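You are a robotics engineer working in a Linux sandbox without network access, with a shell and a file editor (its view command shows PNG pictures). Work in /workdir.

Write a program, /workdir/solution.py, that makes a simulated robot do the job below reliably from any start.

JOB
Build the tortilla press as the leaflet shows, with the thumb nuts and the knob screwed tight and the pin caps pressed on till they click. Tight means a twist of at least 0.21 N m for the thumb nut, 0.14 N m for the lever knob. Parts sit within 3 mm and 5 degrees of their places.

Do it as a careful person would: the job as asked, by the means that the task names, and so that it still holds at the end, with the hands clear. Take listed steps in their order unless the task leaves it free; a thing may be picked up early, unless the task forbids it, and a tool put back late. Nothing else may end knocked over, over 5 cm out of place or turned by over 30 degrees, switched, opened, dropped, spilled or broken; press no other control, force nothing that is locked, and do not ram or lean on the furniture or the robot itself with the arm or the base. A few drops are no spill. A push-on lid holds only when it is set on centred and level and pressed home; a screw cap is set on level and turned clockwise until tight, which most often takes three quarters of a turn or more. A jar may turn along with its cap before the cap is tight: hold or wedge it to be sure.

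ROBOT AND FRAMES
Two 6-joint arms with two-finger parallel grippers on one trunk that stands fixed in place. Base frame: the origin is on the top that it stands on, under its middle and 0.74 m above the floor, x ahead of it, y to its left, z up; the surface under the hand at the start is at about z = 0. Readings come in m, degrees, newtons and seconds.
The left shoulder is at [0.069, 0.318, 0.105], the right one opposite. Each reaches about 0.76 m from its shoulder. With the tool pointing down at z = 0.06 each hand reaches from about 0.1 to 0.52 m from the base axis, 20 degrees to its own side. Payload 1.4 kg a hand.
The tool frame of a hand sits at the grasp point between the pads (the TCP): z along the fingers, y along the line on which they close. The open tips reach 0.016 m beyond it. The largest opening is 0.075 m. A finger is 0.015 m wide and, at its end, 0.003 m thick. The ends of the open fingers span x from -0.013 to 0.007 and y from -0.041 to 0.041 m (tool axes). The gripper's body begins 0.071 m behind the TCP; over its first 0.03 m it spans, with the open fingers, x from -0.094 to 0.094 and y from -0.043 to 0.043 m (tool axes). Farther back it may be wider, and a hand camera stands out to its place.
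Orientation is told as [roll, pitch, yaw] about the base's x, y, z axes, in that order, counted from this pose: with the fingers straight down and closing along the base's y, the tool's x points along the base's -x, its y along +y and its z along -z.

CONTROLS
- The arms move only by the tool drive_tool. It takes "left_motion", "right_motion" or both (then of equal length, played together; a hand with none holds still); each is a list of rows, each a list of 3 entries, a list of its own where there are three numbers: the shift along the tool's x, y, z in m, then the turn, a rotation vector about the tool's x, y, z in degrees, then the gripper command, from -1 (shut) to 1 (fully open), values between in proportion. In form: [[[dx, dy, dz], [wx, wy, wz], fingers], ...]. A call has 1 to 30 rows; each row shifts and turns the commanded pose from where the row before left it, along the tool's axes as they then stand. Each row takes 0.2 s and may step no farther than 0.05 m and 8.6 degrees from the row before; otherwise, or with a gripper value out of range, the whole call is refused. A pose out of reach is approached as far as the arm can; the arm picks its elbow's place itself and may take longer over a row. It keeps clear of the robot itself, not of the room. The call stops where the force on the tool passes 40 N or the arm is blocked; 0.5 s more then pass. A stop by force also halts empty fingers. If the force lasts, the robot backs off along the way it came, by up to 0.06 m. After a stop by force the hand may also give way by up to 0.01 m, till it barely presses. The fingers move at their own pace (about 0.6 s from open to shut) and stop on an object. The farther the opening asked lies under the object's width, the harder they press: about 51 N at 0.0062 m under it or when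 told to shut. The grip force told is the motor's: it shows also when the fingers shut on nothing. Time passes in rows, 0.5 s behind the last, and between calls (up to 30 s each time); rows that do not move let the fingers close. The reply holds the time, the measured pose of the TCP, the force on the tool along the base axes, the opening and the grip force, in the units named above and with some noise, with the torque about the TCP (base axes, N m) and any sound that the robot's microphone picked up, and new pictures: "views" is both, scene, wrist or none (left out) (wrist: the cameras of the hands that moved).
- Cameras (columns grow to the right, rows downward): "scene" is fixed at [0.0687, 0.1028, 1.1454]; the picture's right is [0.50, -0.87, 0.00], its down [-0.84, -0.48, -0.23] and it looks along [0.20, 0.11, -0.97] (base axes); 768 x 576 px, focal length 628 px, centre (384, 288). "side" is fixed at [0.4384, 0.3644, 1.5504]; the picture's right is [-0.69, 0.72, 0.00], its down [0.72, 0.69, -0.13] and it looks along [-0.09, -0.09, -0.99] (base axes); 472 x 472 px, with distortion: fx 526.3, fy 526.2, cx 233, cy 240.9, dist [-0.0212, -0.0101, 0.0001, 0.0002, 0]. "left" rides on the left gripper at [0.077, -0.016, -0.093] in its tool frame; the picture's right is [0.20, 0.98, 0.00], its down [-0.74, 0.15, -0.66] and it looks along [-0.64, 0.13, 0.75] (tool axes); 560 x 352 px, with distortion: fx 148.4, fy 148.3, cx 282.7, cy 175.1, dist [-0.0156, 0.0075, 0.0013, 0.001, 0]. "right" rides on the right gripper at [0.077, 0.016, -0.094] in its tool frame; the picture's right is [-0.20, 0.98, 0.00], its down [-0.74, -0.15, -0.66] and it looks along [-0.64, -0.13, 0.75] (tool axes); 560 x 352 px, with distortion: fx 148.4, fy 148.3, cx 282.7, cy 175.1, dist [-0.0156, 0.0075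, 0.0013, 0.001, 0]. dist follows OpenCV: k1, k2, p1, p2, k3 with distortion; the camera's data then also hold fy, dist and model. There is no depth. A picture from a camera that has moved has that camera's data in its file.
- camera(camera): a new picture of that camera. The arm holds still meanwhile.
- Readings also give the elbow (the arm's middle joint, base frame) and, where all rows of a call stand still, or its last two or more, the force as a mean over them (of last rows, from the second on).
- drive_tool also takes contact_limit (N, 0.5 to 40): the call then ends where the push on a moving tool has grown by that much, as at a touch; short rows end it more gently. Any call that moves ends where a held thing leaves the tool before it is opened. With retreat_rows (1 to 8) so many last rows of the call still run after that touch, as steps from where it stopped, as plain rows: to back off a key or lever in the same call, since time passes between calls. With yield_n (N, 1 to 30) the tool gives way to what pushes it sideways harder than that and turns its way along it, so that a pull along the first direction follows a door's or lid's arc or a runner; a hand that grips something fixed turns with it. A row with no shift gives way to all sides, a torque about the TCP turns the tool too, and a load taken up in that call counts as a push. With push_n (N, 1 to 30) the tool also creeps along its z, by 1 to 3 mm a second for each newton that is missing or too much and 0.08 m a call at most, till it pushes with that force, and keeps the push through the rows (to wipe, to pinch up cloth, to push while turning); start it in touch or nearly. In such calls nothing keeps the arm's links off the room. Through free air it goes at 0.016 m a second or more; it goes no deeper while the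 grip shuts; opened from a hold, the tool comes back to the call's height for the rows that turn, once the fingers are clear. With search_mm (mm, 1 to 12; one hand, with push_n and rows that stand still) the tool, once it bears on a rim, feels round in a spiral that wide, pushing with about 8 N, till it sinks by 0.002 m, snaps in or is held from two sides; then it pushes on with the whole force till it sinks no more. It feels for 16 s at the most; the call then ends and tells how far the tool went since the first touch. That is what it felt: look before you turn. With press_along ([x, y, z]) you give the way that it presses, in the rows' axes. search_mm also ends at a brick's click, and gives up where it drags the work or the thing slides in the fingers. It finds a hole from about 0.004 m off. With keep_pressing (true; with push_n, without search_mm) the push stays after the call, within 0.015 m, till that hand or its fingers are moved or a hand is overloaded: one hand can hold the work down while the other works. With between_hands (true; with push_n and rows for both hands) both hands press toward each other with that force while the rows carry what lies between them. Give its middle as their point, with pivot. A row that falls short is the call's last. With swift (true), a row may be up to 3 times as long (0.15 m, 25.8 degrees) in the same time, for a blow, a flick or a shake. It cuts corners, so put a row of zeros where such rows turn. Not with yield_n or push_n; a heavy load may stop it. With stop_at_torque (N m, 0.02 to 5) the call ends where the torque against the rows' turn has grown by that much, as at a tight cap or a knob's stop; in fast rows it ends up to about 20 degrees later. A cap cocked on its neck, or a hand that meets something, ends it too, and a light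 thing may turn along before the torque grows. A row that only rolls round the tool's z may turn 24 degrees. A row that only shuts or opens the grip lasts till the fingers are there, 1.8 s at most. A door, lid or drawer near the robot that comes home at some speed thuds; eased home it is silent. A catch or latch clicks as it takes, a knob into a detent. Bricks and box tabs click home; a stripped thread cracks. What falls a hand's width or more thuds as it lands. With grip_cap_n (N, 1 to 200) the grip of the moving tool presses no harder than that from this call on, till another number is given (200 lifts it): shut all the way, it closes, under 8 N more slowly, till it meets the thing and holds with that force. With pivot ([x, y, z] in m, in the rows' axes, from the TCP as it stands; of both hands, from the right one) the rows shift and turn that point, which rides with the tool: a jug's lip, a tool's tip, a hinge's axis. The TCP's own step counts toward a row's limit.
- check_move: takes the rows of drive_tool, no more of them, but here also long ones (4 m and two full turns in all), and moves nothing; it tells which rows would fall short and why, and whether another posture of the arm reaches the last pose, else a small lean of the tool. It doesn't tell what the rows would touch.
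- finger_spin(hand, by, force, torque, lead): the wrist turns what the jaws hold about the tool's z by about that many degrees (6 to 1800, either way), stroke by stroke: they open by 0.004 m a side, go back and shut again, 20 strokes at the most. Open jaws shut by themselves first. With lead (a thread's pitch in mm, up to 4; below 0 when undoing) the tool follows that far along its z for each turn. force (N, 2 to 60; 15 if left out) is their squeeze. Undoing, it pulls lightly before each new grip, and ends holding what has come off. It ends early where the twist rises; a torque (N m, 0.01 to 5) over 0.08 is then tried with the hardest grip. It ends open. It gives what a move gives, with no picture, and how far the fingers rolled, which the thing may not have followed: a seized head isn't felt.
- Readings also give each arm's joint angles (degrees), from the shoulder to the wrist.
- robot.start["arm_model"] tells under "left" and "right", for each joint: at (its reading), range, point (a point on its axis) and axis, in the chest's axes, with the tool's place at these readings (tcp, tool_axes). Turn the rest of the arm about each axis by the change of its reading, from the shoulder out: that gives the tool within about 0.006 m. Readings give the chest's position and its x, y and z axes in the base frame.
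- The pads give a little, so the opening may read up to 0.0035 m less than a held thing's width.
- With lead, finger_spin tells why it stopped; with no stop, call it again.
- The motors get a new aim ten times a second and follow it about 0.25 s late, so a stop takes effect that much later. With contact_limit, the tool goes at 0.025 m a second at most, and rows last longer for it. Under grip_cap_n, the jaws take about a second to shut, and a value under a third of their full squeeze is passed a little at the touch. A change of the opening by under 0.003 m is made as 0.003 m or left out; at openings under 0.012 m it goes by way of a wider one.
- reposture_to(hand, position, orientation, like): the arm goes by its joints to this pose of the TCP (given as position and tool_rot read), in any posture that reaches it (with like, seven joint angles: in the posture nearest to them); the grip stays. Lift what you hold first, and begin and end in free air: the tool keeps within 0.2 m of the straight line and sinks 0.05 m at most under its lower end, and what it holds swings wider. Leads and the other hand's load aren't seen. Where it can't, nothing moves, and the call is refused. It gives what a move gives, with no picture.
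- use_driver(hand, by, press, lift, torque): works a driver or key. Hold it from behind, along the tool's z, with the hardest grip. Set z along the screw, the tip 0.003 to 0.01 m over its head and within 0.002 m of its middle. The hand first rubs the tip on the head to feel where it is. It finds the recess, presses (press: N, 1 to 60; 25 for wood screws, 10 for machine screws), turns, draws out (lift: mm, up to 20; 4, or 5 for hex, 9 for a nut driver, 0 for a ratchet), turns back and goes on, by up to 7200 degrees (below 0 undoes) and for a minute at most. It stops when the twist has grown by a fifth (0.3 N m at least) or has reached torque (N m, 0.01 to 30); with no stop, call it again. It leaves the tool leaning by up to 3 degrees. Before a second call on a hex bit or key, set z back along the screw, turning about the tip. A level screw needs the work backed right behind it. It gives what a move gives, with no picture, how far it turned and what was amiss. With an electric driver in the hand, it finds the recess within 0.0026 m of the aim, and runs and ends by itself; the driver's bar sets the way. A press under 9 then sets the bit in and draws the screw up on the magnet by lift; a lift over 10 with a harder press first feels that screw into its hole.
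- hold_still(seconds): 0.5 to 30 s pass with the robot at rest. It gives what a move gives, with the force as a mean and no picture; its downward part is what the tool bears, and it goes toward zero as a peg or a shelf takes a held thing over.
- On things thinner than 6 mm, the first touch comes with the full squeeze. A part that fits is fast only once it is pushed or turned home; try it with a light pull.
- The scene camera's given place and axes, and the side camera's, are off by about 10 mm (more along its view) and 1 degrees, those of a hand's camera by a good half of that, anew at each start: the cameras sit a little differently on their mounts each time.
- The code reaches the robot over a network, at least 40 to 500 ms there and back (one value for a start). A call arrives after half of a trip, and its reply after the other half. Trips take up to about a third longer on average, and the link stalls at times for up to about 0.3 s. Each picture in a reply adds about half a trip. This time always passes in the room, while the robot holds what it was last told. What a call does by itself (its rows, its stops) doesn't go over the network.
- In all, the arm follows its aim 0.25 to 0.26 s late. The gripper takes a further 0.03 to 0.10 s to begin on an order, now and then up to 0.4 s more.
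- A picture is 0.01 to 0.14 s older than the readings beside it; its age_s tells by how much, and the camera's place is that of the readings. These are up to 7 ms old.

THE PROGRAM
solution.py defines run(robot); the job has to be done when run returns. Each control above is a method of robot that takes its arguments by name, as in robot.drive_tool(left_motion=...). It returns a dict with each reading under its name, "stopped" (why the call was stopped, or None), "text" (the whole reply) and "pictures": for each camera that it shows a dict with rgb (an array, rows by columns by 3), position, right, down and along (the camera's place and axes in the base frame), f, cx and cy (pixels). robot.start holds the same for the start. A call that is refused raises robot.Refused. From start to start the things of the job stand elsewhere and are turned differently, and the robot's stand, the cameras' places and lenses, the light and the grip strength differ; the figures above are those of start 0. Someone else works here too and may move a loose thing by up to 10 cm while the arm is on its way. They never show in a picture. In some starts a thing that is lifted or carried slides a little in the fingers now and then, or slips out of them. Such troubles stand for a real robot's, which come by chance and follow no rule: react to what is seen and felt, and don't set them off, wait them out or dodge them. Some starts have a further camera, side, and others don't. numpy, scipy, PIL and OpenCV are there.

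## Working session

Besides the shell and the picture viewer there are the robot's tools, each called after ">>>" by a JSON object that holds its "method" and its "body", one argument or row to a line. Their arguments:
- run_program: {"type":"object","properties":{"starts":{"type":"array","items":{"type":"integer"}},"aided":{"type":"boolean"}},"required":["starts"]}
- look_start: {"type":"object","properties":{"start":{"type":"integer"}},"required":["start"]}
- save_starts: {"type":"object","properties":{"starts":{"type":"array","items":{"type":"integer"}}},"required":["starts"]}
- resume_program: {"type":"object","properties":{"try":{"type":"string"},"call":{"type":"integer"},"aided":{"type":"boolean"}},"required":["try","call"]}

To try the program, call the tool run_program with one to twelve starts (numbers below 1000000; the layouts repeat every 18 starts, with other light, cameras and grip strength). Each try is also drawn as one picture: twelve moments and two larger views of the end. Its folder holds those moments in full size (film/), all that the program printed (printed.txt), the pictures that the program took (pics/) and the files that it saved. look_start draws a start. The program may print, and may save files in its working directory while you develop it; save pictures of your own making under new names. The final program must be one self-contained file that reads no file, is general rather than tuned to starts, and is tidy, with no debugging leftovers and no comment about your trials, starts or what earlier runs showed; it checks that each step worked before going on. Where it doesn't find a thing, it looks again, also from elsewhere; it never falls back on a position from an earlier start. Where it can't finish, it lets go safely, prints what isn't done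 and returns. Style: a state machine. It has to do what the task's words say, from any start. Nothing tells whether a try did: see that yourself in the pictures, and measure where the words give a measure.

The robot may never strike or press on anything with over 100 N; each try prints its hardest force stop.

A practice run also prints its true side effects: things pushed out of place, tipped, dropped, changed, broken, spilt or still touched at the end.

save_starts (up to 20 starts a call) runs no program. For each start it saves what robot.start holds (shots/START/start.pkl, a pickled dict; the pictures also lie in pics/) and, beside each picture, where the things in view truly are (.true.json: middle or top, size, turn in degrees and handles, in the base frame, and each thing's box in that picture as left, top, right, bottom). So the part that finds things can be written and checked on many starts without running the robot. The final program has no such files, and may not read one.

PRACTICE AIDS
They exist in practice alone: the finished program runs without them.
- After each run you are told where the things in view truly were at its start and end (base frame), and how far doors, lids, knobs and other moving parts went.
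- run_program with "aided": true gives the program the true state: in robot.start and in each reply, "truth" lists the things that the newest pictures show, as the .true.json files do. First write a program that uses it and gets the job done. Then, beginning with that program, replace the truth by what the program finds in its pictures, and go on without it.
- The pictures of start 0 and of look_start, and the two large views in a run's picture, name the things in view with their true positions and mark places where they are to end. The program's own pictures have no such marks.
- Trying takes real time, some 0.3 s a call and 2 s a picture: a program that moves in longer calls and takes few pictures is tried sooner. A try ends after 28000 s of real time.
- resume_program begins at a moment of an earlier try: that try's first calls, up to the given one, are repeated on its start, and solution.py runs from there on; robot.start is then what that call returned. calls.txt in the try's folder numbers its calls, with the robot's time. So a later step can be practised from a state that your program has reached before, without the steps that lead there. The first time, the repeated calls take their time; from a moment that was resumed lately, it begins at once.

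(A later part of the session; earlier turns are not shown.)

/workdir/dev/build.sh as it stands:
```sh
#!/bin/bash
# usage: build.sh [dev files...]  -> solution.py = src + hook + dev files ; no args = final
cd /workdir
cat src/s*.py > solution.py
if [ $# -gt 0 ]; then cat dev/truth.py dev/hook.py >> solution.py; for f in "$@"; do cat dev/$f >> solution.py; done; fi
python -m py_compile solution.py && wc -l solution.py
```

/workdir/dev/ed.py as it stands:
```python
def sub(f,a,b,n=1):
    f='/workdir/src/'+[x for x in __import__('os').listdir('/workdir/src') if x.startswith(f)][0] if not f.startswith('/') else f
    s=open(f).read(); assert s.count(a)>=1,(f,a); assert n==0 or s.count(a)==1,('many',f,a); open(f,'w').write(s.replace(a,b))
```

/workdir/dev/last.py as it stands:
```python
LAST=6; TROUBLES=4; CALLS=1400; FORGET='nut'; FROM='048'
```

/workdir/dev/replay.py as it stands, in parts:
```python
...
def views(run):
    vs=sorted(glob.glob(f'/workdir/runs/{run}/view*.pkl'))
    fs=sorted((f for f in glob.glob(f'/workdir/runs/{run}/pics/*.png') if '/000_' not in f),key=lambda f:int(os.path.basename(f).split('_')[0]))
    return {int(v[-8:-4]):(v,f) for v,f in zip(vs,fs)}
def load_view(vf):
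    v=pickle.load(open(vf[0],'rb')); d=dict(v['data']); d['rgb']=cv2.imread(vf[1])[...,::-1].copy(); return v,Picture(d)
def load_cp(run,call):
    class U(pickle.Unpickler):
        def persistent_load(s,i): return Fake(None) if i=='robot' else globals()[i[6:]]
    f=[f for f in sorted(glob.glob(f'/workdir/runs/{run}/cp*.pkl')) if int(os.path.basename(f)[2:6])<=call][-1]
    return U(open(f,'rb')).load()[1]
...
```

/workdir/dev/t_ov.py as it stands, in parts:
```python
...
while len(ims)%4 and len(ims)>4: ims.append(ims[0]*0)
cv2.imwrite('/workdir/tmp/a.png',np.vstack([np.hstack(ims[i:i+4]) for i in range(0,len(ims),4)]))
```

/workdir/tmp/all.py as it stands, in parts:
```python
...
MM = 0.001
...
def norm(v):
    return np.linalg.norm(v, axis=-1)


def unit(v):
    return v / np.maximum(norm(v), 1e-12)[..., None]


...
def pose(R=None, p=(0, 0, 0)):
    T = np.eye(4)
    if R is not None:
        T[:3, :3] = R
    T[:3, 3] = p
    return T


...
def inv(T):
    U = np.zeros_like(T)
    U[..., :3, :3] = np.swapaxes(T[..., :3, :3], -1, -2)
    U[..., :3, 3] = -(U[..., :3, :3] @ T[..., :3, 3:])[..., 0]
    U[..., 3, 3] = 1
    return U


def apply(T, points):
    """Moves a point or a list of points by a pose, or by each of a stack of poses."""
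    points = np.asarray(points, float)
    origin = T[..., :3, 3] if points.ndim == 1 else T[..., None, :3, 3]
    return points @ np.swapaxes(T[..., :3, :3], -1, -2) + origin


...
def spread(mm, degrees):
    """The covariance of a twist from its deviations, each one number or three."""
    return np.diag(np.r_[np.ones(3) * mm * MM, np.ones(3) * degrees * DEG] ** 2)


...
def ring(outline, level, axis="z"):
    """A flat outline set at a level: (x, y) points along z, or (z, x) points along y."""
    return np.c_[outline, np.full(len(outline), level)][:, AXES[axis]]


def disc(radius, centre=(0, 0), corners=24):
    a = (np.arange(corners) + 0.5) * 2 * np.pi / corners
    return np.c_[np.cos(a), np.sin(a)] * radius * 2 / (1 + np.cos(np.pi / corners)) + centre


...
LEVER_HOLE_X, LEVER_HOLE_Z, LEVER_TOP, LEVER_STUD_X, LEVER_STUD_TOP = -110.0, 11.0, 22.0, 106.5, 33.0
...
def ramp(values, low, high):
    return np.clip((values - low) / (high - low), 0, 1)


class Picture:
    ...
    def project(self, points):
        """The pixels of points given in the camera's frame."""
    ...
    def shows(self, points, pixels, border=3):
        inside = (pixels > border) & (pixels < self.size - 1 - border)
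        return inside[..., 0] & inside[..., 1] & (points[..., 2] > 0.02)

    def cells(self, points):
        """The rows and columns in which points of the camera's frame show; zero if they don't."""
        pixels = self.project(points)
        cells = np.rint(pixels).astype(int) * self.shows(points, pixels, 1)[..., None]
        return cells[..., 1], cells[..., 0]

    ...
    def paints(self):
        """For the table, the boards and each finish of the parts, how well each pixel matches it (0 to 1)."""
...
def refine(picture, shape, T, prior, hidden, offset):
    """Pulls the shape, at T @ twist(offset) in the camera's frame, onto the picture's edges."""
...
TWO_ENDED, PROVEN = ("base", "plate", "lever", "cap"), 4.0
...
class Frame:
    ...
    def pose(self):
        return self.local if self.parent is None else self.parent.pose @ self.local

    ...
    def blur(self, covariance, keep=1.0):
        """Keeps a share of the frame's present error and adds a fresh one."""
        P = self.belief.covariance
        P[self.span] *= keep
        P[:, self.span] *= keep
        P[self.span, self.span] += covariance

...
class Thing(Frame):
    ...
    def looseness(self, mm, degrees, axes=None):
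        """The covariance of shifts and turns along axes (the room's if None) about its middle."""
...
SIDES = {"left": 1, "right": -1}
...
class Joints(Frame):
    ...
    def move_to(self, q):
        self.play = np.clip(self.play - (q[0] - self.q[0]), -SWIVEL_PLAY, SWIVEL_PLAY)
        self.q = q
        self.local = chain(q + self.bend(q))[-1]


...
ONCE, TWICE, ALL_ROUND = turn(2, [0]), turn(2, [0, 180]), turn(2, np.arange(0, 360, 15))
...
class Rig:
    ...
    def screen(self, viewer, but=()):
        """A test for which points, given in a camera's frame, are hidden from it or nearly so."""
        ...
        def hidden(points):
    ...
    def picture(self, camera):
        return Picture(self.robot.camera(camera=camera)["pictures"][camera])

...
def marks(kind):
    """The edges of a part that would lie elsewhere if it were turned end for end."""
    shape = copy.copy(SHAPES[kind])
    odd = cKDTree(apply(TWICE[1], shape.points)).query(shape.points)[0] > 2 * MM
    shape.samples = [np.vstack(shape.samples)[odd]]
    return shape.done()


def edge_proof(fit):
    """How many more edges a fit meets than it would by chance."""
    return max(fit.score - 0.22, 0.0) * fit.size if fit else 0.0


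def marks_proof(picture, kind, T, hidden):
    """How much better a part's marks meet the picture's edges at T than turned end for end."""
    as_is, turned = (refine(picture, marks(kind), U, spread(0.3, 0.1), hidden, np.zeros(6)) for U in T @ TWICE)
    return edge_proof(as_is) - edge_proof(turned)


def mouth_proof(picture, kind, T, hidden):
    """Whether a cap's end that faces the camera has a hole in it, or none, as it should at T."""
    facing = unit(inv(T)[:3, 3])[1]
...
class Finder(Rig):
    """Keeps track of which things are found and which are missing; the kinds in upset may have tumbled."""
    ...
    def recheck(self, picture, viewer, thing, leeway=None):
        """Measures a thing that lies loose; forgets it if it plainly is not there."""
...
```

```bash
cd /workdir; cat src/s04*; cat dev/x16.py; cat dev/hook.py
```

```text
# ---------------------------------------------------------------------------------------------
# What is believed: a tree of frames under one Kalman filter
# ---------------------------------------------------------------------------------------------

TWO_ENDED, PROVEN = ("base", "plate", "lever", "cap"), 4.0


def evidence(fit, prior):
    """The log likelihood of a fit under a prior, up to a constant."""
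    offset = np.linalg.solve(np.linalg.inv(prior) + fit.information, fit.pull)
    return (fit.pull @ offset - np.linalg.slogdet(np.eye(6) + fit.information @ prior)[1]) / 2


class Belief:
    def __init__(self):
        self.frames = []
        self.covariance = np.zeros((0, 0))

    def add(self, frame, covariance):
        """Makes room for a frame's errors and tells where they stand in the state."""
        old = len(self.covariance)
        self.covariance = np.pad(self.covariance, (0, len(covariance)))
        self.covariance[old:, old:] = covariance
        self.frames.append(frame)
        return slice(old, old + len(covariance))

    def relation(self, viewer, frame):
        """The pose of frame in viewer, its Jacobian by the state, and its covariance."""
        T = inv(viewer.pose) @ frame.pose
        A = frame.jacobian() - adjoint(inv(T)) @ viewer.jacobian()
        return T, A, A @ self.covariance @ A.T + frame.roughness

    def absorb(self, viewer, frame, fit):
        """Takes in a fit of frame as seen from viewer."""
        T, A, before = self.relation(viewer, frame)
        gain = np.linalg.solve(before, A @ self.covariance).T
        after = np.linalg.inv(np.linalg.inv(before) + fit.information)
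        offset = after @ fit.pull
        goal = T @ twist(A @ gain @ offset)
        for _ in range(2):
            errors = gain @ offset
            for each in self.frames:
                each.correct(errors[each.span])
            offset = untwist(inv(frame.pose) @ viewer.pose @ goal)
        self.covariance -= gain @ (before - after) @ gain.T
        self.covariance = (self.covariance + self.covariance.T) / 2


class Frame:
    """A frame whose pose in its parent, or in the room, is estimated."""

    roughness = spread(0.1, 0.04)

    def __init__(self, belief, parent, local, covariance):
        self.belief, self.parent, self.local = belief, parent, local
        self.span = belief.add(self, covariance)

    @property
    def pose(self):
        return self.local if self.parent is None else self.parent.pose @ self.local

    def own_jacobian(self):
        return np.eye(6)

    def jacobian(self):
        if self.parent is None:
            J = np.zeros((6, len(self.belief.covariance)))
        else:
            J = adjoint(inv(self.local)) @ self.parent.jacobian()
        J[:, self.span] += self.own_jacobian()
        return J

    def correct(self, error):
        self.local = self.local @ twist(error)

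    def blur(self, covariance, keep=1.0):
        """Keeps a share of the frame's present error and adds a fresh one."""
        P = self.belief.covariance
        P[self.span] *= keep
        P[:, self.span] *= keep
        P[self.span, self.span] += covariance

    def put(self, parent, local, covariance):
        """Sets the frame anew, forgetting where it was."""
        self.parent, self.local = parent, local
        self.blur(covariance, keep=0)

    def rebase(self, T):
        """Takes another frame, which stands at T in this one, for its own."""
        A, P = adjoint(inv(T)), self.belief.covariance
        self.local = self.local @ T
        P[self.span] = A @ P[self.span]
        P[:, self.span] = P[:, self.span] @ A.T

    def hand_to(self, parent):
        """Changes the parent and keeps the pose."""
        J, T = self.jacobian(), self.pose
        self.parent, self.local = parent, T if parent is None else inv(parent.pose) @ T
        if parent is not None:
            J -= adjoint(inv(self.local)) @ parent.jacobian()
        P = self.belief.covariance
        P[self.span] = J @ P
        P[:, self.span] = P @ J.T


class Thing(Frame):
    """A part of some kind, lying in the guise numbered lie on its floor: the table (None) or a board.

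    proof counts the marks seen that tell its one end from the other, and lie_proofs those for each
    of its guises, if it may have tumbled.
    """

    proof, lie, floor, lie_proofs, seen_close = 0.0, 0, None, None, False

    def __init__(self, belief, kind):
        super().__init__(belief, None, shift(), spread(0.01, 0.01))
        self.kind = kind
        if kind == "leaflet":
            self.roughness = spread(4, 1)

    @property
    def shape(self):
        return SHAPES[self.kind]

    @property
    def guise(self):
        return GUISES[self.kind][self.lie]

    @property
    def ends_unsure(self):
        return self.kind in TWO_ENDED and self.proof < PROVEN

    @property
    def lie_unsure(self):
        return self.lie_proofs is not None and np.diff(np.sort(self.lie_proofs))[-1] < 2 * PROVEN

    def doubt_lie(self, doubted=True):
        count = len(GUISES[self.kind])
        self.lie_proofs = np.zeros(count) if doubted and count > 1 else None

    @property
    def centre(self):
        return apply(self.pose, self.shape.middle)

    def looseness(self, mm, degrees, axes=None):
        """The covariance of shifts and turns along axes (the room's if None) about its middle."""
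        axes = pose(None, self.centre) if axes is None else axes
        A = adjoint(inv(self.pose) @ axes)
        covariance = A @ spread(mm, degrees) @ A.T
        if self.kind in ("nut", "knob"):
            covariance[5] = covariance[:, 5] = 0
        return covariance


# whole job with checkpoints at each tick_off / survey end
def _wrap(name):
    f=getattr(Job,name)
    def g(self):
        L('STATE',name,self.step.name); t0=time.process_time()
        try: r=f(self)
        except Trouble as e:
            L('TROUBLE',e); DEV['troubles']=DEV.get('troubles',0)+1
            if DEV['troubles']>=TROUBLES: L('ABORT'); checkpoint(self,self,'abort'); return None
            raise
        if DEV['calls']>CALLS: L('ABORT calls'); return None
        if name=='choose': m=self.move; L('MOVE',m.arm.name,round(m.cost,2),'relay' if m.is_relay else '',m.thing.centre/MM,'way',m.way,'grip',mmdeg(m.grip).round(0),f'{time.process_time()-t0:.1f}s')
        if name in('tick_off','survey','set_down','tighten') or (name=='fit' and self.step.kind in SCREWED+('cap',)): checkpoint(self,self,f'{name} done={self.done}')
        if name=='finish': self.picture('scene'); [self.picture(a.name) for a in self.arms]
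        if name=='tick_off' and self.done>=LAST: return None
        return r
    setattr(Job,name,g)
for _n in 'survey tick_off choose fetch put_away hand_over set_down fit refit tighten press review recover finish give_up'.split(): _wrap(_n)
def _after(cls,name,report):
    f=getattr(cls,name)
    def g(self,*a,**k):
        t0=time.process_time(); r=f(self,*a,**k); report(self,r,time.process_time()-t0,*a,**k); return r
    setattr(cls,name,g)
_after(Finder,'watch',lambda s,r,t,arm,*a,**k:L('WATCH',arm.name,r,(inv(s.base.pose)@arm.camera.pose)[:3,3]/MM,f'{t:.1f}s'))
_after(Hands,'short_of',lambda s,r,t,arm,T,way:L('WORK',round(r/MM,1),mmdeg(inv(T@arm.held.local)@arm.held.pose)))
_after(Hands,'work_in',lambda s,r,t,*a:L('SHORT',round(r/MM,1)))
_after(Fitter,'screw',lambda s,r,t,th,arm,ax,g,sw:L('SCREWED',arm.name,sw,'lean',round(np.degrees(np.arccos(-g[2,2])))))
_after(Hands,'stroke',lambda s,r,t,arm,th,*a:L('STROKE',a[-1],r[0],round(heading(r[1])),r[1][:3,3]/MM,'left',round(s.thread_left(th)/MM,1)))
_after(Fitter,'take_again',lambda s,r,t,thing,*a:L('RETAKEN',thing.kind))
_after(Finder,'tell_lie',lambda s,r,t,p,v,th:L('LIE',r,th.kind,th.lie,th.lie_proofs,'el',round(np.degrees(np.arcsin(unit(v.pose[:3,3]-th.centre)[2]))),'d',round(norm(v.pose[:3,3]-th.centre)/MM),f'{t:.1f}s'))
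_sits=sits
def sits(thing,T,above=0.0):
    r=_sits(thing,T,above); k=HANDLING[thing.kind].keys; who=sys._getframe(1).f_code.co_name
    if who in('insert','check_seat') or not r: L('SITS',who,r,round(norm(apply(inv(T)@thing.pose,k)-k).max()/MM,1),mmdeg(inv(T)@thing.pose))
    return r
_look=Finder.look
def look(self,arm,*w,**k):
    r=_look(self,arm,*w,**k)
    if sys._getframe(1).f_code.co_name=='review':
        st=[s for s in LEAFLET if s.kind==w[0].kind][0]; L('ASIDE',arm.name,r,apply(inv(self.base.pose@st.seat)@w[0].pose,HANDLING[st.kind].keys)[:,1]/MM)
    return r
Finder.look=look
def run(robot):
    job=restore(robot)
    if job is None: job=Job(robot); state=job.survey
    else:
        if 'base' not in vars(job):
            job.base=job.fitted['base']; job.snaps=0; job.tight=False
            for n,a in(('wear pad','plate'),('knob','lever')):
                if n in job.fitted: job.fitted[n].hand_to(job.fitted[a])
        job.attempts=0; state=job.next_step; job.upset|={globals().get('FORGET')}-{None}
        for t in job.loose(globals().get('FORGET')): job.forget(t)
        if job.done==len(LEAFLET): job.done-=1; job.tight=True
    try: job.run(state)
    except Exception:
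        import traceback; traceback.print_exc(file=_LOG); _LOG.flush(); raise

# ======================= development hook =======================
import os,sys,pickle,time,glob
np.set_printoptions(precision=2,suppress=True,linewidth=200)
_LOG=open('log.txt','w') if 'runs' in os.getcwd() else sys.stdout
DEV=dict(calls=0,pic=0,last=None,im=None,t=0)
def L(*a):
    print(f"[{DEV['calls']} {DEV['t']:.0f}s]",*a,file=_LOG); _LOG.flush()
def mmdeg(T): d=untwist(T); return np.r_[d[:3]/MM,d[3:]/DEG]
_call=Rig.call
def call(self,control,**kw):
    DEV['calls']+=1
    p0=[a.hand.pose for a in self.arms]; r=_call(self,control,**kw); DEV['t']=r['t']
    if 'views' in kw:
        i=int('right_motion' in kw); a=self.arms[i]; _save_view(self,a.name,r); L('picture',a.name,f'crept {apart(p0[i],a.hand.pose)[0]/MM:.1f}',r['stopped'] or '')
    else:
        s=control
        for a in self.arms:
            if a.name+'_motion' in kw or kw.get('hand')==a.name:
                s+=f" {a.name[0]} n={len(kw.get(a.name+'_motion',[]))} p={a.hand.pose[:3,3]/MM} lag={(a.as_read(a.q)[:3,3]-a.as_read(a.aim-(a.command(a.q)-a.q))[:3,3])/MM} dq={a.q-a.aim} F={r[a.name+'_wrist_force']} M={r[a.name+'_wrist_torque']} w={a.width/MM:.1f}/{r[a.name+'_finger_force']}"
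                with open('joints.txt','a') as f: print(a.name,len(kw.get(a.name+'_motion',[])),-sum(f[2][2] for f in a.joints.load)/9.81,int(a.aim_known),*a.q,*a.aim,*r[a.name+'_wrist_force'],*r[a.name+'_wrist_torque'],file=f)
        extra=[l for l in r['text'].split('\n') if not l.startswith(('left_','right_','left joints allow','right joints allow','t:','chest','stops so far'))]
        L(s,{k:v for k,v in kw.items() if 'motion' not in k and control!='reposture_to'} or '',r['stopped'] or '',' | '.join(extra)[:300])
    return r
Rig.call=call
def _save_view(self,camera,r):
    with open(f"view{DEV['calls']:04d}.pkl",'wb') as f: pickle.dump(dict(camera=camera,data={k:v for k,v in r['pictures'][camera].items() if k!='rgb'},truth=r.get('truth'),arms={a.name:(a.q,a.width,a.camera.pose,a.hand.pose,a.held and self.things.index(a.held)) for a in self.arms},things=[(t.kind,t.pose,t.parent is not None) for t in self.things]),f)
    DEV['truth']=r.get('truth')
def picture(self,camera):
    DEV['calls']+=1; r=self.robot.camera(camera=camera); _save_view(self,camera,r); return Picture(r['pictures'][camera])
Rig.picture=picture
def _flush():
    if DEV['im'] is not None: cv2.imwrite(DEV['name'],DEV['im'][...,::-1],[cv2.IMWRITE_JPEG_QUALITY,88])
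_observe=Rig.observe
_fit_shape=fit_shape
def fit_shape(*a):
    f=_fit_shape(*a); DEV.setdefault('fits',[]).append(f); DEV['args']=a; return f
def observe(self,picture,viewer,thing,*a,**k):
    before=inv(viewer.pose)@thing.pose; t0=time.process_time(); DEV['fits']=[]
    fit=_observe(self,picture,viewer,thing,*a,**k); raw=fit or DEV['fits'][0]; _,shape,_,_,hidden=DEV['args']
    T=inv(viewer.pose)@thing.pose
    if DEV['last'] is not picture:
        DEV['last']=picture; DEV['im']=cv2.resize(picture.rgb,None,fx=2,fy=2,interpolation=cv2.INTER_CUBIC); DEV['name']=f"ov{DEV['calls']:04d}_{picture.size[0]}.jpg"
    U=T if fit or not raw else before@twist(raw.offset)
    i,_=picture.outline(shape,U,hidden,gap=2)
    for u in picture.project(apply(U,shape.rounded(i,inv(U)[:3,3]))): cv2.circle(DEV['im'],(int((u[0]*2+.5)*8),int((u[1]*2+.5)*8)),5,(0,255,0) if fit else (255,0,255),-1,cv2.LINE_AA,3)
    _flush()
    P=self.belief.relation(viewer,thing)[2]
    L('   see',thing.kind,('OK' if fit is DEV['fits'][0] else 'MOVED') if fit else 'NO',' '.join(f'{r.score:.2f}/{r.size:.0f}' if r else '-' for r in DEV['fits']),'d',mmdeg(inv(before)@U).round(1),'sd',np.sqrt(np.diag(P))/np.r_[[MM]*3,[DEG]*3],f'{time.process_time()-t0:.2f}s')
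    return fit
Rig.observe=observe
def _aided_things(rig,leaflet=None):
    for t in rig.robot.start['truth']:
        k,T=truth_pose(t)
        if k!='leaflet': add_thing(rig,k,T)
    if leaflet: add_thing(rig,'leaflet',shift(*leaflet[:2])@turn(2,leaflet[2])@shift(-0.0965)@turn(1,27),8)
def add_thing(rig,k,T,mm=2):
    th=Thing(rig.belief,k,T,spread(0.01,0.01)); th.blur(th.looseness((mm,mm,0.15),(0.05,0.05,mm*0.6))); rig.things.append(th); return th
def truth_report(rig,*kinds):
    for t in rig.reply.get('truth',[]):
        k,T=truth_pose(t)
        if k in kinds: L('TRUTH',{a:b for a,b in t.items() if a not in('box',)})
class _P(pickle.Pickler):
    def persistent_id(self,o):
        if o is DEV.get('robot'): return 'robot'
        if isinstance(o,type) and globals().get(o.__name__) is o and o.__module__==__name__: return 'class:'+o.__name__
        return None
class _U(pickle.Unpickler):
    def persistent_load(self,i): return DEV['robot'] if i=='robot' else globals()[i[6:]]
def checkpoint(obj,rig,tag=''):
    rig.call('hold_still',seconds=0.5); DEV['robot']=rig.robot; keep=rig.reply; rig.reply={k:v for k,v in keep.items() if k!='pictures'}
    with open(f"cp{DEV['calls']:04d}_{DEV['t']:.2f}.pkl",'wb') as f: _P(f).dump((DEV['calls'],obj))
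    rig.reply=keep; L('CHECKPOINT',tag)
def restore(robot):
    if robot.start['t']<0.5: return None
    DEV['robot']=robot; start=os.getcwd().split('_')[-1]
    files=sorted(f for f in glob.glob(f"/workdir/runs/*_{start}/cp*.pkl") if abs(float(f.split('_')[-1][:-4])-robot.start['t'])<0.011)
    exact=bool(files); files=files or sorted((f for f in glob.glob(f"/workdir/runs/{FROM}_{start}/cp*.pkl") if float(f.split('_')[-1][:-4])<robot.start['t']),key=os.path.basename)
    DEV['calls'],obj=_U(open(files[-1],'rb')).load()
    for a in obj.arms if not exact else []: a.take_reading(robot.start); a.aim,a.aim_known,a.opening=a.q,False,a.width
    pass; [setattr(a.joints,'load',[]) for a in obj.arms if not isinstance(a.joints.load,list)]; L('restored',files[-1]); return obj
_drive=Rig.drive
def drive(self,plans,**o):
    q0={a:(a.q.copy(),a.aim.copy()) for a in plans}
    st=_drive(self,plans,**o)
    if st and 'torque' not in st:
        for a,p in plans.items():
            L('PLAN from',q0[a][0].round(1),'now',a.q.round(1)); [L('  row',i+1,x[0].round(1),(a.as_read(x[0])[:3,3]/MM).round(0)) for i,x in enumerate(p[:30])]
    return st
Rig.drive=drive
_forget=Finder.forget
def forget(self,t): L('FORGET',t.kind,t.centre/MM); _forget(self,t)
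Finder.forget=forget
_scan=Finder.scan
def scan(self,*a,**k):
    before=list(self.missing); t0=time.process_time(); _scan(self,*a,**k)
    L('SCAN found',[(t.kind,(t.centre[:2]/MM).round().tolist()) for t in self.things if t in before],'missing',[t.kind for t in self.missing],f'{time.process_time()-t0:.1f}s')
Finder.scan=scan

_permits=Rig.permits
def permits(self,arm,qs):
    DEV['calls']+=1; r=self.robot.check_move(**{arm.name+'_motion':rows_for(arm,[(q,arm.opening) for q in qs])}); L('ASK',arm.name,qs[-1].round(),r['text'][:120]); return 'fall short' not in r['text']
Rig.permits=permits
```

```bash
cd /workdir; grep -n -i -A12 'lever' src/s02* | head -80; cat dev/t_marks.py; cat dev/replay.py; ls runs | tail -30
```

```text
2:# Part drawings (mm). x runs from the lever bracket to the hinge, y along the pins, z up.
3-# ---------------------------------------------------------------------------------------------
4-
5-SMOOTH, CREASE, LINE = 0, 1, 2
6-CRISP = 1 * MM
7-AXES = {"z": [0, 1, 2], "y": [1, 2, 0]}
8-
9-
10-def ring(outline, level, axis="z"):
11-    """A flat outline set at a level: (x, y) points along z, or (z, x) points along y."""
12-    return np.c_[outline, np.full(len(outline), level)][:, AXES[axis]]
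13-
14-
--
151:LEVER_HOLE_X, LEVER_HOLE_Z, LEVER_TOP, LEVER_STUD_X, LEVER_STUD_TOP = -110.0, 11.0, 22.0, 106.5, 33.0
152-SHANK, PIN_HEAD, CAP_HALF = 53.0, 17.0, 9.0
153-STUDS = [(x, side * y) for x, y in ((FORK_X, FORK_STUD_Y), (HINGE_X, HINGE_STUD_Y))
154-         for side in (1, -1)]
155-
156-
157-def stud(shape, centre, bottom, top, radius=2.8):
158-    profile = [(radius, bottom), (radius, top - 1), (radius - 0.8, top)]
159-    return shape.lathe(profile, centre, sharp=95, unseen=(0,))
160-
161-
162-def draw_base():
163-    shape = Shape(2.5).prism(oblong(-145.1, 145.1, -95.1, 95.1, 3.8), 5.2, BOARD_TOP, fillet=2.6)
--
192:def draw_lever():
193:    shape = Shape().prism(oblong(0.4, LEVER_TOP + 0.2, -123.5, 123.5, 5), -14, 14, "y", fillet=0.5)
194-    for side in (-1, 1):
195:        shape.circle(4.3, (LEVER_HOLE_Z, LEVER_HOLE_X), side * 14, side, "y")
196:    return stud(shape, (LEVER_STUD_X, 0), LEVER_TOP, LEVER_STUD_TOP)
197-
198-
199-def draw_pad():
200-    shape = Shape().prism(oblong(-40, 40, -14, 14, 5), 0.7, PAD_TOP, rounding=5)
201-    for x in (-25, 25):
202-        shape.circle(4.65, (x, 0), PAD_TOP, 1).circle(4.65, (x, 0), 0.7, -1)
203-    return shape
204-
205-
206-def draw_nut():
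207-    shape = Shape().lathe([(13.75, 5), (13.75, 14.6)], fillet=0.75)
208-    shape.lathe([(8.5, 0.4), (8.5, 5)], unseen=(1,))
--
256:    "lever": draw_lever().done(),
257-    "pad": draw_pad().done(),
258-    "nut": draw_nut().done(),
259-    "knob": draw_knob().done(),
260-    "pin": draw_pin().done(),
261-    "cap": draw_cap().done(),
262-    "rest": draw_rest().done(),
263-    "leaflet": draw_leaflet().done(),
264-}
265-# The stand as it shows in pictures, and as it is to be kept clear of.
266-SEEN_STAND, STAND = draw_stand(0, 4).done(), draw_stand(27, 66).done()
267-# The room round an arm's foot, in its mount, that the robot keeps its hands out of.
268-FOOT_ZONE = Shape(20).prism(oblong(-45, 39, -101, 101), -97, -42).lathe([(59, -42), (59, 25)], (5, 0)).done()
from replay import *
for run in sys.argv[1:]:
    vs=views(run); end=min(int(os.path.basename(f)[2:6]) for f in glob.glob(f'/workdir/runs/{run}/cp*.pkl')); fin=load_cp(run,end)
    res={k:[] for k in('base','plate','lever')}
    for c in sorted(vs):
        if c>end: break
        v,p=load_view(vs[c])
        if not any(k in res for k,_,_ in v['things']): continue
        job=load_cp(run,end); pool=job.things; job.things=[]
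        for k,T,_ in v['things']:
            t=min((t for t in pool if t.kind==k),key=lambda t:norm(t.pose[:3,3]-T[:3,3]),default=None)
            if t: pool.remove(t); job.things.append(t)
        for a in job.arms:
            q,a.width,C,H,held=v['arms'][a.name]; a.joints.move_to(q); a.aim=q
        viewer=job.arms[v['camera']=='right'].camera if v['camera'] in SIDES else job.fixed_cameras[v['camera']]
        for t in sorted(job.things,key=largest_first):
            if t.kind in res:
                t.blur(t.looseness((1,1,0.1),(0.05,0.05,0.5))); t.proof=100
                if Finder.recheck(job,p,viewer,t):
                    res[t.kind].append(round(float(marks_proof(p,t.kind,inv(viewer.pose)@t.pose,job.screen(viewer,[t])))))
    print(run[-3:],res,'caps',[round(t.proof) for t in fin.things if t.kind=='cap'])
from t_s2 import *
def views(run):
    vs=sorted(glob.glob(f'/workdir/runs/{run}/view*.pkl'))
    fs=sorted((f for f in glob.glob(f'/workdir/runs/{run}/pics/*.png') if '/000_' not in f),key=lambda f:int(os.path.basename(f).split('_')[0]))
    return {int(v[-8:-4]):(v,f) for v,f in zip(vs,fs)}
def load_view(vf):
    v=pickle.load(open(vf[0],'rb')); d=dict(v['data']); d['rgb']=cv2.imread(vf[1])[...,::-1].copy(); return v,Picture(d)
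def load_cp(run,call):
    class U(pickle.Unpickler):
        def persistent_load(s,i): return Fake(None) if i=='robot' else globals()[i[6:]]
    f=[f for f in sorted(glob.glob(f'/workdir/runs/{run}/cp*.pkl')) if int(os.path.basename(f)[2:6])<=call][-1]
    return U(open(f,'rb')).load()[1]
def rig_at(run,call,vs=None):
    "the last checkpoint before a view, with arms and things set as they were at that view"
    vs=vs or views(run); call=max(c for c in vs if c<=call); v,p=load_view(vs[call]); job=load_cp(run,call)
    pool=job.things+job.missing; job.things=[]
    for k,T,fitted in v['things']:
        t=min((t for t in pool if t.kind==k),key=lambda t:norm(t.pose[:3,3]-T[:3,3])); pool.remove(t); job.things.append(t); t.want=T
    job.missing=pool
    for a in job.arms:
        q,a.width,C,H,held=v['arms'][a.name]; a.joints.move_to(q); a.aim=q; a.opening=a.width; a.hand.local=inv(a.tool.pose)@H; a.camera.local=inv(H)@C
        a.held=None if held is None else job.things[held]
        if a.held: a.held.parent=a.hand
    for t in sorted(job.things,key=lambda t:t.parent is not None): t.local=t.want if t.parent is None else inv(t.parent.pose)@t.want
    return job,v,p
046_start42
046_start44
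046_start46
046_start48
046_start50
047_start37
047_start39
047_start41
047_start43
047_start44
047_start46
047_start48
047_start50
048_start100
048_start101
048_start102
048_start103
048_start104
048_start105
048_start106
048_start107
048_start108
048_start109
048_start110
048_start111
049_start111
050_start111
051_start111
052_start111
053_start104
```

```bash
cd /workdir/dev; export OMP_NUM_THREADS=1; cat > t_lv.py <<'EOF'
from replay import *
tiles=[]
for run in sys.argv[1:]:
    vs=views(run); end=min(int(os.path.basename(f)[2:6]) for f in glob.glob(f'/workdir/runs/{run}/cp*.pkl'))
    best=[]
    for c in sorted(vs):
        if c>end: break
        v,p=load_view(vs[c])
        if v['camera'] not in SIDES: continue
        for k,T,_ in v['things']:
            if k=='lever':
                U=inv(v['arms'][v['camera']][2])@T
                pts=apply(U,np.array([[0.1065,0,.028],[-.11,0,.011]])); px=p.project(pts)
                if p.shows(pts,px).all(): best.append((norm(pts).mean(),c,px,p))
    for d,c,px,p in sorted(best,key=lambda b:b[0])[:2]:
        row=[]
        for u in px:
            im=cv2.getRectSubPix(p.rgb.astype(np.uint8),(40,40),tuple(map(float,u))); im=cv2.resize(im,None,fx=4,fy=4,interpolation=cv2.INTER_CUBIC); row.append(im)
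        im=np.hstack(row); cv2.putText(im,f'{run[-3:]} {c} {d*1000:.0f}',(2,12),0,.45,(255,255,0)); tiles.append(im)
while len(tiles)%4: tiles.append(tiles[0]*0)
cv2.imwrite('/workdir/tmp/a.png',np.vstack([np.hstack(tiles[i:i+4]) for i in range(0,len(tiles),4)])[...,::-1])
EOF
python t_lv.py 048_start10{0,1,2,3,4,5,6,7,8,9} 048_start11{0,1}
```

```text
(no output)
```

View /workdir/tmp/a.png

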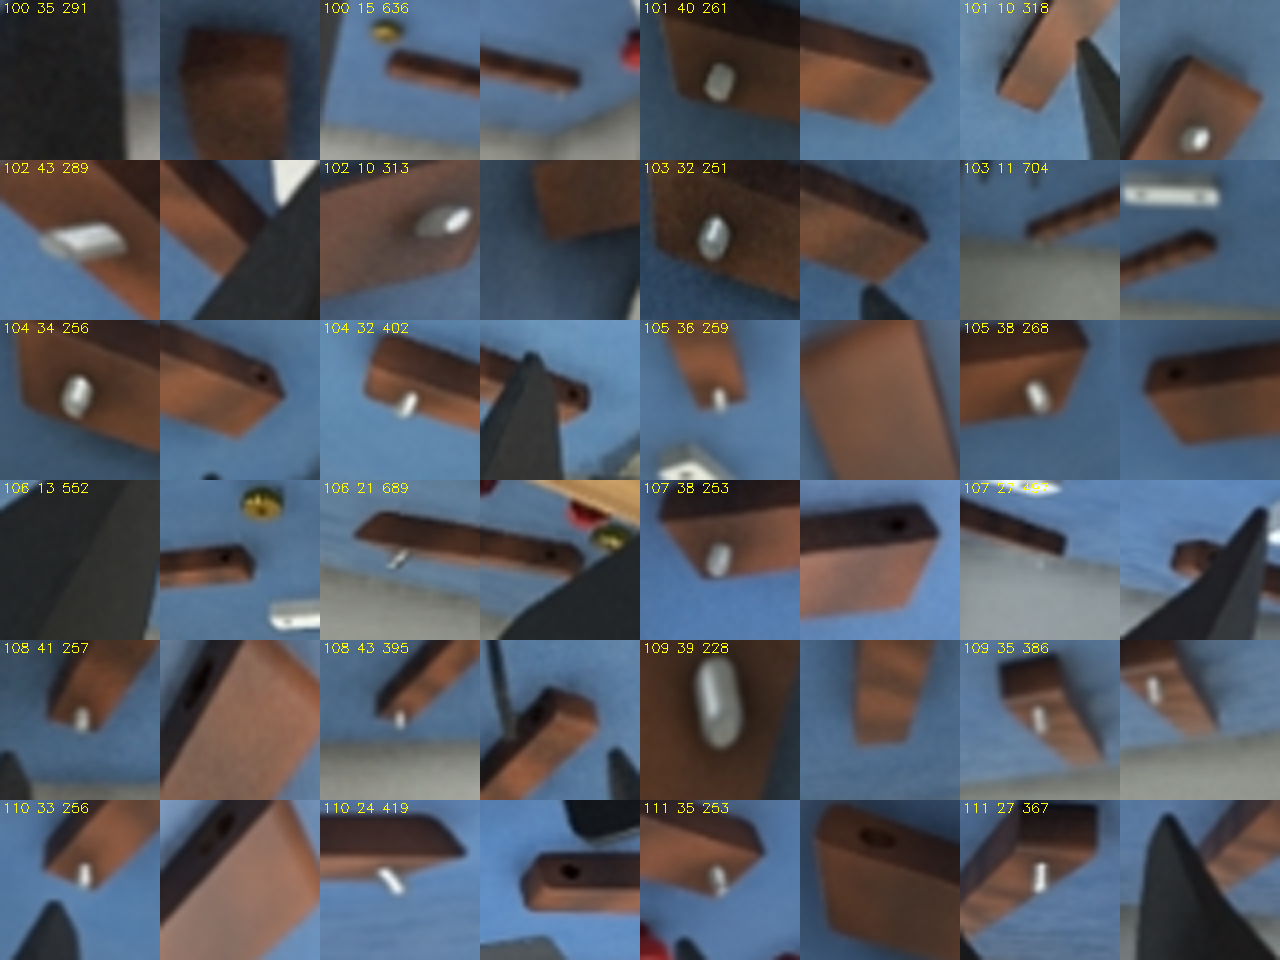

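```bash
cd /workdir; sed -n 1,135p src/s03*; grep -n "def disc" -A6 src/s02*; grep -n "def grid" -A5 src/s01*; grep -n "def ramp" -A4 src/s01*
```

```text
# ---------------------------------------------------------------------------------------------
# Pictures, and fitting a shape's edges to one
# ---------------------------------------------------------------------------------------------

PIXEL_CENTRE = np.array([-0.35, -0.31])
OPPONENT_COLOURS = np.array([[0.33, 0.34, 0.33], [0.7, 0, -0.7], [-0.4, 0.8, -0.4]], np.float32)
FIT_ROUNDS = ((6, (3, 2)), (4, (1.5, 1, 1)), (2.5, (0.8, 0.7)))
Fit = namedtuple("Fit", "offset information pull score size")


def ramp(values, low, high):
    return np.clip((values - low) / (high - low), 0, 1)


class Picture:
    def __init__(self, data):
        self.rgb = data["rgb"]
        self.size = np.array(self.rgb.shape[1::-1])
        self.focal = np.array([data["f"], data.get("fy", data["f"])])
        self.centre = np.array([data["cx"], data["cy"]]) + PIXEL_CENTRE
        self.distortion = np.array(data.get("dist", np.zeros(5)), float)
        axes = np.array([data["right"], data["down"], data["along"]]).T
        self.stated_pose = pose(Rotation.from_matrix(axes).as_matrix(), data["position"])
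        self.colours = cv2.GaussianBlur(self.rgb.astype(np.float32) @ OPPONENT_COLOURS.T, (0, 0), 0.6)
        self.maps = {}

    def project(self, points):
        """The pixels of points given in the camera's frame."""
        depth = np.maximum(points[..., 2], 1e-3)
        x, y = (np.clip(points[..., i] / depth, -2.6, 2.6) for i in (0, 1))
        k1, k2, p1, p2, k3 = self.distortion.tolist()
        r2 = x * x + y * y
        scale = 1 + r2 * (k1 + r2 * (k2 + r2 * k3)) + 2 * p1 * y + 2 * p2 * x
        return np.stack([x * scale + p2 * r2, y * scale + p1 * r2], -1) * self.focal + self.centre

    def rays(self, pixels):
        ideal = (np.asarray(pixels, float) - self.centre) / self.focal
        rays = np.c_[ideal, np.ones(len(ideal))]
        for _ in range(5):
            rays[:, :2] += (pixels - self.project(rays)) / self.focal * 0.8
        return rays

    def shows(self, points, pixels, border=3):
        inside = (pixels > border) & (pixels < self.size - 1 - border)
        return inside[..., 0] & inside[..., 1] & (points[..., 2] > 0.02)

    def cells(self, points):
        """The rows and columns in which points of the camera's frame show; zero if they don't."""
        pixels = self.project(points)
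        cells = np.rint(pixels).astype(int) * self.shows(points, pixels, 1)[..., None]
        return cells[..., 1], cells[..., 0]

    @cached_property
    def paints(self):
        """For the table, the boards and each finish of the parts, how well each pixel matches it (0 to 1)."""
        r, g, b = np.moveaxis(cv2.GaussianBlur(self.rgb.astype(np.float32), (0, 0), 0.8), 2, 0)
        light = r + g + b + 30
        blue, red = (b - r) / light, (r - g) / light
        bluish = (blue > 0.1) & (light > 200)
        if bluish.mean() > 0.03:
            blue -= np.clip(np.median(blue[bluish]) - 0.165, -0.04, 0.05)
        weights = ramp(blue, 0.05, 0.08) * ramp(light, 150, 220)
        table_blue, table_light = ((cv2.blur(value * weights, (61, 61)) + 0.02 * usual)
                                   / (cv2.blur(weights, (61, 61)) + 0.02)
                                   for value, usual in ((blue, 0.165), (light, 350)))
        shade = light / table_light
        table = ramp(blue / table_blue, 0.4, 0.7) * ramp(shade, 0.3, 0.45) * ramp(shade, 1.6, 1.35)
        warm = ramp(blue, -0.04, -0.1)
        grey, wood = (1 - table) * (1 - warm), warm * ramp(red, 0.28, 0.2)
        yellow = (g - b) / np.maximum(r - b, 8)
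        yellow -= np.median(np.append(yellow[wood > 0.8], 0.55))
        detail = cv2.blur(np.abs(light - cv2.blur(light, (7, 7))), (15, 15)) / cv2.blur(light, (15, 15))
        return {"table": table, "board": wood * ramp(yellow, 0.13, 0.06), "wood": wood, "red": ramp(red, 0.12, 0.2),
                "dark": np.maximum(grey * ramp(shade, 1.1, 0.85), (1 - warm) * ramp(shade, 0.6, 0.45)),
                "light": grey * ramp(shade, 0.7, 1),
                "print": cv2.erode(ramp(detail, 0.006, 0.014), np.ones((9, 9))) * (1 - table),
                "brass": np.maximum(warm * ramp(red, 0.22, 0.13), ramp(shade, 1.3, 1.6))}

    def across(self, points, tangents):
        """Unit normals, in the picture, of edges through points."""
        along = unit(self.project(points + tangents * 1e-4) - self.project(points))
        return np.stack([-along[..., 1], along[..., 0]], -1)

    def motion(self, points, normals):
        """How far each edge point moves along its normal for a twist in the camera's frame."""
        pixels = self.project(points)
        pull = np.stack([((self.project(points + axis * 1e-5) - pixels) * normals).sum(1) / 1e-5
                         for axis in (X, Y, Z)], 1)
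        return np.c_[pull, np.cross(points, pull)]

    def sensitivity(self, shape, T, chosen):
        """How far some samples of a shape at T move across their edges for a twist of the shape."""
        points = apply(T, shape.points[chosen])
        return self.motion(points, self.across(points, shape.tangents[chosen] @ T[:3, :3].T)) @ adjoint(T)

    def outline(self, shape, T, hidden, gap=1.5):
        """The samples of a shape at T that can be seen, about gap pixels apart, with weights."""
        eye = inv(T)[:3, 3]
        chosen = shape.facing(eye)
        points = apply(T, shape.points[chosen])
        pixels = self.project(points)
        ahead = self.project(points + shape.tangents[chosen] @ T[:3, :3].T * 1e-4)
        spans = norm(ahead - pixels) * shape.lengths[chosen] / 1e-4 * self.shows(points, pixels)
        keep = np.diff(np.floor(np.r_[0, np.cumsum(spans)] / gap)) > 0
        keep[keep] = ~shape.hides(eye, shape.points[chosen[keep]])
        keep[keep] = ~hidden(points[keep])
        return chosen[keep], np.clip(spans[keep] / gap, 1, 2)

    def edge_peaks(self, pixels, normals, is_line, reach):
        """Offsets and strengths of the four clearest edges on each normal."""
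        steps = np.arange(-reach - 1.5, reach + 1.51, 0.5)
        middle = pixels[:, None] + normals[:, None] * steps[:, None]
        aside = np.c_[normals[:, 1], -normals[:, 0]][:, None]
        a, b, c = (cv2.remap(self.colours, (middle + k * aside).astype(np.float32), None,
                             cv2.INTER_CUBIC, borderMode=cv2.BORDER_REPLICATE) for k in (-1, 0, 1))
        profile = (a + b + c) / 3
        step = norm(profile[:, 4:] - profile[:, :-4]) / 2 + norm(profile[:, 3:-1] - profile[:, 1:-3])
        dip = 2 * (profile[:, 4:, 0] + profile[:, :-4, 0] - 2 * profile[:, 2:-2, 0])
        response = np.where(is_line[:, None], dip, step)
        before, here, after = response[:, :-2], response[:, 1:-1], response[:, 2:]
        strength = np.maximum(here - 1.5 * norm(c - a)[:, 3:-3] - 4, 0) * (here > before) * (here >= after)
        bend = np.maximum(2 * here - before - after, 1e-6)
        offsets = steps[3:-3] + np.clip(0.25 * (after - before) / bend, -0.5, 0.5)
        best = np.argsort(-strength, axis=1)[:, :4]
        dimness = np.clip(140 / (profile[:, :, 0].mean(1, keepdims=True) + 20), 1, 3)
        return np.take_along_axis(offsets, best, 1), np.take_along_axis(strength, best, 1) * dimness

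    def edge_maps(self, blur):
        """For eight directions, how near each pixel is to an edge running that way."""
        if blur not in self.maps:
            gx, gy = (cv2.Sobel(self.colours, cv2.CV_32F, *d) / 8 for d in ((1, 0), (0, 1)))
            xx, xy, yy = (cv2.GaussianBlur((a * b).sum(2), (0, 0), 0.8)
                          for a, b in ((gx, gx), (gx, gy), (gy, gy)))
            width = 2 * (blur // 2) + 1
            maps = []
15:def disc(radius, centre=(0, 0), corners=24):
16-    a = (np.arange(corners) + 0.5) * 2 * np.pi / corners
17-    return np.c_[np.cos(a), np.sin(a)] * radius * 2 / (1 + np.cos(np.pi / corners)) + centre
18-
19-
20-def octagon(across):
21-    points = disc(1, corners=8)
44:def grid(*axes):
45-    return np.stack(np.meshgrid(*axes, indexing="ij"), -1).reshape(-1, len(axes))
46-
47-
48-def pose(R=None, p=(0, 0, 0)):
49-    T = np.eye(4)
```

```bash
cd /workdir/dev; export OMP_NUM_THREADS=1; cat > t_stud.py <<'EOF'
from replay import *
def glint(picture,T,hidden):
    foot=(LEVER_STUD_X,0)
    around=ring(disc(9,foot,16),LEVER_TOP); on=np.vstack([ring(disc(r,foot,8),LEVER_TOP+3) for r in (1,3)])
    points=apply(T,np.vstack([around,on])*MM); cells=picture.cells(points)
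    if hidden(points).any() or not cells[0].all(): return None
    pale=picture.rgb[cells].min(-1).astype(float)
    wood=picture.paints['wood'][cells][:16].mean()
    return round(np.sort(pale[16:])[-3]-np.median(pale[:16])), round(float(wood),1), round(norm(points[0])*100)
for run in sys.argv[1:]:
    vs=views(run); end=min(int(os.path.basename(f)[2:6]) for f in glob.glob(f'/workdir/runs/{run}/cp*.pkl')); fin=load_cp(run,end)
    true=[t for t in fin.things if t.kind=='lever'][0].pose
    good,bad=[],[]
    for c in sorted(vs):
        if c>end: break
        v,p=load_view(vs[c])
        if not any(k=='lever' for k,_,_ in v['things']): continue
        job=load_cp(run,end); pool=job.things; job.things=[]
        for k,T,_ in v['things']:
            t=min((t for t in pool if t.kind==k),key=lambda t:norm(t.pose[:3,3]-T[:3,3]),default=None)
            if t: pool.remove(t); job.things.append(t)
        for a in job.arms:
            q,a.width,C,H,held=v['arms'][a.name]; a.joints.move_to(q); a.aim=q
        viewer=job.arms[v['camera']=='right'].camera if v['camera'] in SIDES else job.fixed_cameras[v['camera']]
        for t in job.things:
            if t.kind=='lever':
                t.blur(t.looseness((1,1,0.1),(0.05,0.05,0.5))); t.proof=100
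                if Finder.recheck(job,p,viewer,t):
                    a,b=(glint(p,U,job.screen(viewer,[t])) for U in inv(viewer.pose)@t.pose@TWICE)
                    if a: good.append(a)
                    if b: bad.append(b)
    print(run[-3:],'stud ',good,'\n    plain',bad)
EOF
time python t_stud.py 048_start10{0,1,2,3,4,5,6,7,8,9} 048_start11{0,1}
```

```text
100 stud  [(20, 0.3, 68), (29, 0.0, 76), (94, 0.9, 20), (96, 0.8, 31)] 
    plain [(11, 0.5, 59), (26, 0.4, 72), (15, 0.2, 64)]
101 stud  [(79, 0.7, 145), (142, 1.0, 29), (200, 0.9, 81), (112, 0.8, 145), (200, 0.9, 81), (114, 0.8, 145), (98, 0.7, 65), (84, 0.4, 56), (74, 0.9, 24)] 
    plain [(1, 1.0, 135), (8, 0.8, 69), (2, 1.0, 35), (2, 1.0, 78), (2, 1.0, 135), (2, 1.0, 78), (3, 1.0, 135), (11, 1.0, 50), (5, 1.0, 47), (1, 1.0, 34), (4, 1.0, 29)]
102 stud  [(38, 0.7, 34), (116, 1.0, 103), (48, 1.0, 130), (50, 0.8, 36), (82, 1.0, 103), (61, 1.0, 130), (128, 0.8, 63), (134, 1.0, 103), (138, 0.8, 54), (62, 0.2, 69), (148, 0.9, 26), (132, 0.8, 35)] 
    plain [(2, 1.0, 29), (2, 1.0, 114), (4, 1.0, 30), (4, 1.0, 114), (2, 1.0, 134), (12, 0.4, 66), (4, 1.0, 39), (5, 1.0, 114), (0, 0.0, 64), (4, 1.0, 34), (6, 1.0, 24)]
103 stud  [(22, 0.2, 80), (163, 0.9, 22)] 
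    plain [(18, 0.7, 61), (4, 1.0, 29)]
104 stud  [(120, 0.9, 141), (93, 0.2, 78), (51, 0.4, 55), (191, 0.9, 38), (177, 0.9, 23)] 
    plain [(5, 1.0, 135), (-1, 0.8, 61), (21, 0.9, 57), (30, 0.9, 53), (32, 0.4, 40), (2, 1.0, 29)]
105 stud  [(156, 0.8, 33), (161, 0.9, 27), (102, 0.9, 18)] 
    plain [(4, 1.0, 19), (0, 1.0, 27)]
106 stud  [(182, 0.8, 138), (123, 0.3, 75), (98, 0.1, 79)] 
    plain [(4, 1.0, 131), (2, 1.0, 31), (18, 0.7, 49), (22, 0.0, 70)]
107 stud  [(26, 0.4, 57), (174, 0.9, 31), (117, 0.9, 26)] 
    plain [(2, 0.8, 58), (1, 1.0, 46), (2, 1.0, 25)]
108 stud  [(110, 0.7, 151), (19, 0.4, 71), (194, 0.9, 119), (100, 0.7, 150), (51, 0.3, 67), (86, 0.6, 48), (122, 0.8, 31), (126, 0.5, 48)] 
    plain [(-1, 1.0, 136), (12, 0.8, 58), (2, 1.0, 107), (17, 0.8, 53), (28, 0.7, 39), (3, 1.0, 20), (2, 1.0, 31)]
109 stud  [(63, 1.0, 131), (69, 1.0, 131), (214, 0.9, 143), (66, 1.0, 131), (100, 0.9, 53), (177, 0.9, 40), (137, 0.9, 45), (128, 0.9, 27), (128, 0.9, 14)] 
    plain [(0, 1.0, 142), (2, 1.0, 142), (2, 1.0, 45), (0, 1.0, 142), (20, 0.0, 76), (20, 0.9, 60), (14, 0.2, 50), (24, 0.9, 32)]
110 stud  [(176, 0.9, 47), (146, 0.7, 49), (97, 0.5, 40), (182, 0.9, 30)] 
    plain [(12, 0.8, 35), (22, 0.9, 45), (2, 1.0, 21)]
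111 stud  [(142, 0.9, 56), (53, 0.7, 45), (170, 0.9, 44), (172, 0.9, 37), (172, 0.9, 26), (132, 0.9, 22), (130, 0.9, 28)] 
    plain [(2, 0.9, 30), (6, 0.5, 64), (14, 0.5, 53), (1, 1.0, 22)]
real	0m11.265s
user	0m9.756s
sys	0m0.522s
```

```bash
cd /workdir/dev; export OMP_NUM_THREADS=1; python - <<'EOF'
from ed import *
sub('s09','''def marks_proof(picture, kind, T, hidden):
    """How much better a part's marks meet the picture's edges at T than turned end for end."""
    as_is, turned = (refine(picture, marks(kind), U, spread(0.3, 0.1), hidden, np.zeros(6)) for U in T @ TWICE)
    return edge_proof(as_is) - edge_proof(turned)


def mouth_proof(picture, kind, T, hidden):
''','''def stud_proof(picture, T, hidden):
    """How plainly a pale spot shows on the lever's wood where its stud is at T."""
    rings = [ring(disc(radius, (LEVER_STUD_X, 0), corners), LEVER_TOP + height)
             for radius, corners, height in ((9, 16, 0), (3, 8, 3), (1, 8, 3))]
    points = apply(T, np.vstack(rings) * MM)
    cells = picture.cells(points)
    if hidden(points).any() or not cells[0].all() or unit(inv(T)[:3, 3])[2] < 0.3:
        return 0.0
    pale, on_wood = picture.rgb[cells].min(-1).astype(float), picture.paints["wood"][cells][:16].mean() > 0.65
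    return 1.25 * PROVEN * ramp(np.sort(pale[16:])[-3] - np.median(pale[:16]), 35, 70) * on_wood


def marks_proof(picture, kind, T, hidden):
    """How much better a part's marks show in the picture at T than turned end for end."""
    as_is, turned = (edge_proof(refine(picture, marks(kind), U, spread(0.3, 0.1), hidden, np.zeros(6)))
                     + (stud_proof(picture, U, hidden) if kind == "lever" else 0.0) for U in T @ TWICE)
    return as_is - turned


def mouth_proof(picture, kind, T, hidden):
''')
EOF
bash build.sh last.py x16.py; python t_marks.py 048_start10{0,1,2,3,4,5,6,7,8,9} 048_start11{0,1} | sed 's/.*lever/lever/'
```

```text
3221 solution.py
lever': [0, 0, 0, 5, 5]} caps [5, 10]
lever': [5, 0, 8, 5, 5, 5, 5, 6, 1, 0, 0, 11]} caps [5, 5]
lever': [0, 5, 9, 2, 3, 7, 4, 5, 0, 9, 5, 0, 0, 13, 6, 1]} caps [10, 5]
lever': [0, 10]} caps [10, 8]
lever': [5, 0, 0, 4, 0, 0, 7, 10]} caps [5, 10]
lever': [7, 8, 12]} caps [5, 5]
lever': [5, 0, 0, 0, 0]} caps [5, 5]
lever': [0, 0, 0, 5, 11]} caps [15, 10]
lever': [5, 0, 8, 5, 0, 0, 0, 8, 0]} caps [5, 10]
lever': [3, 4, 0, 6, 3, 0, 7, 0, 12, 3, 20]} caps [5, 5]
lever': [5, 7, 1, 5, 9]} caps [5, 10]
lever': [5, 3, 6, 5, 2, 8, 0, 10]} caps [5, 5]
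```

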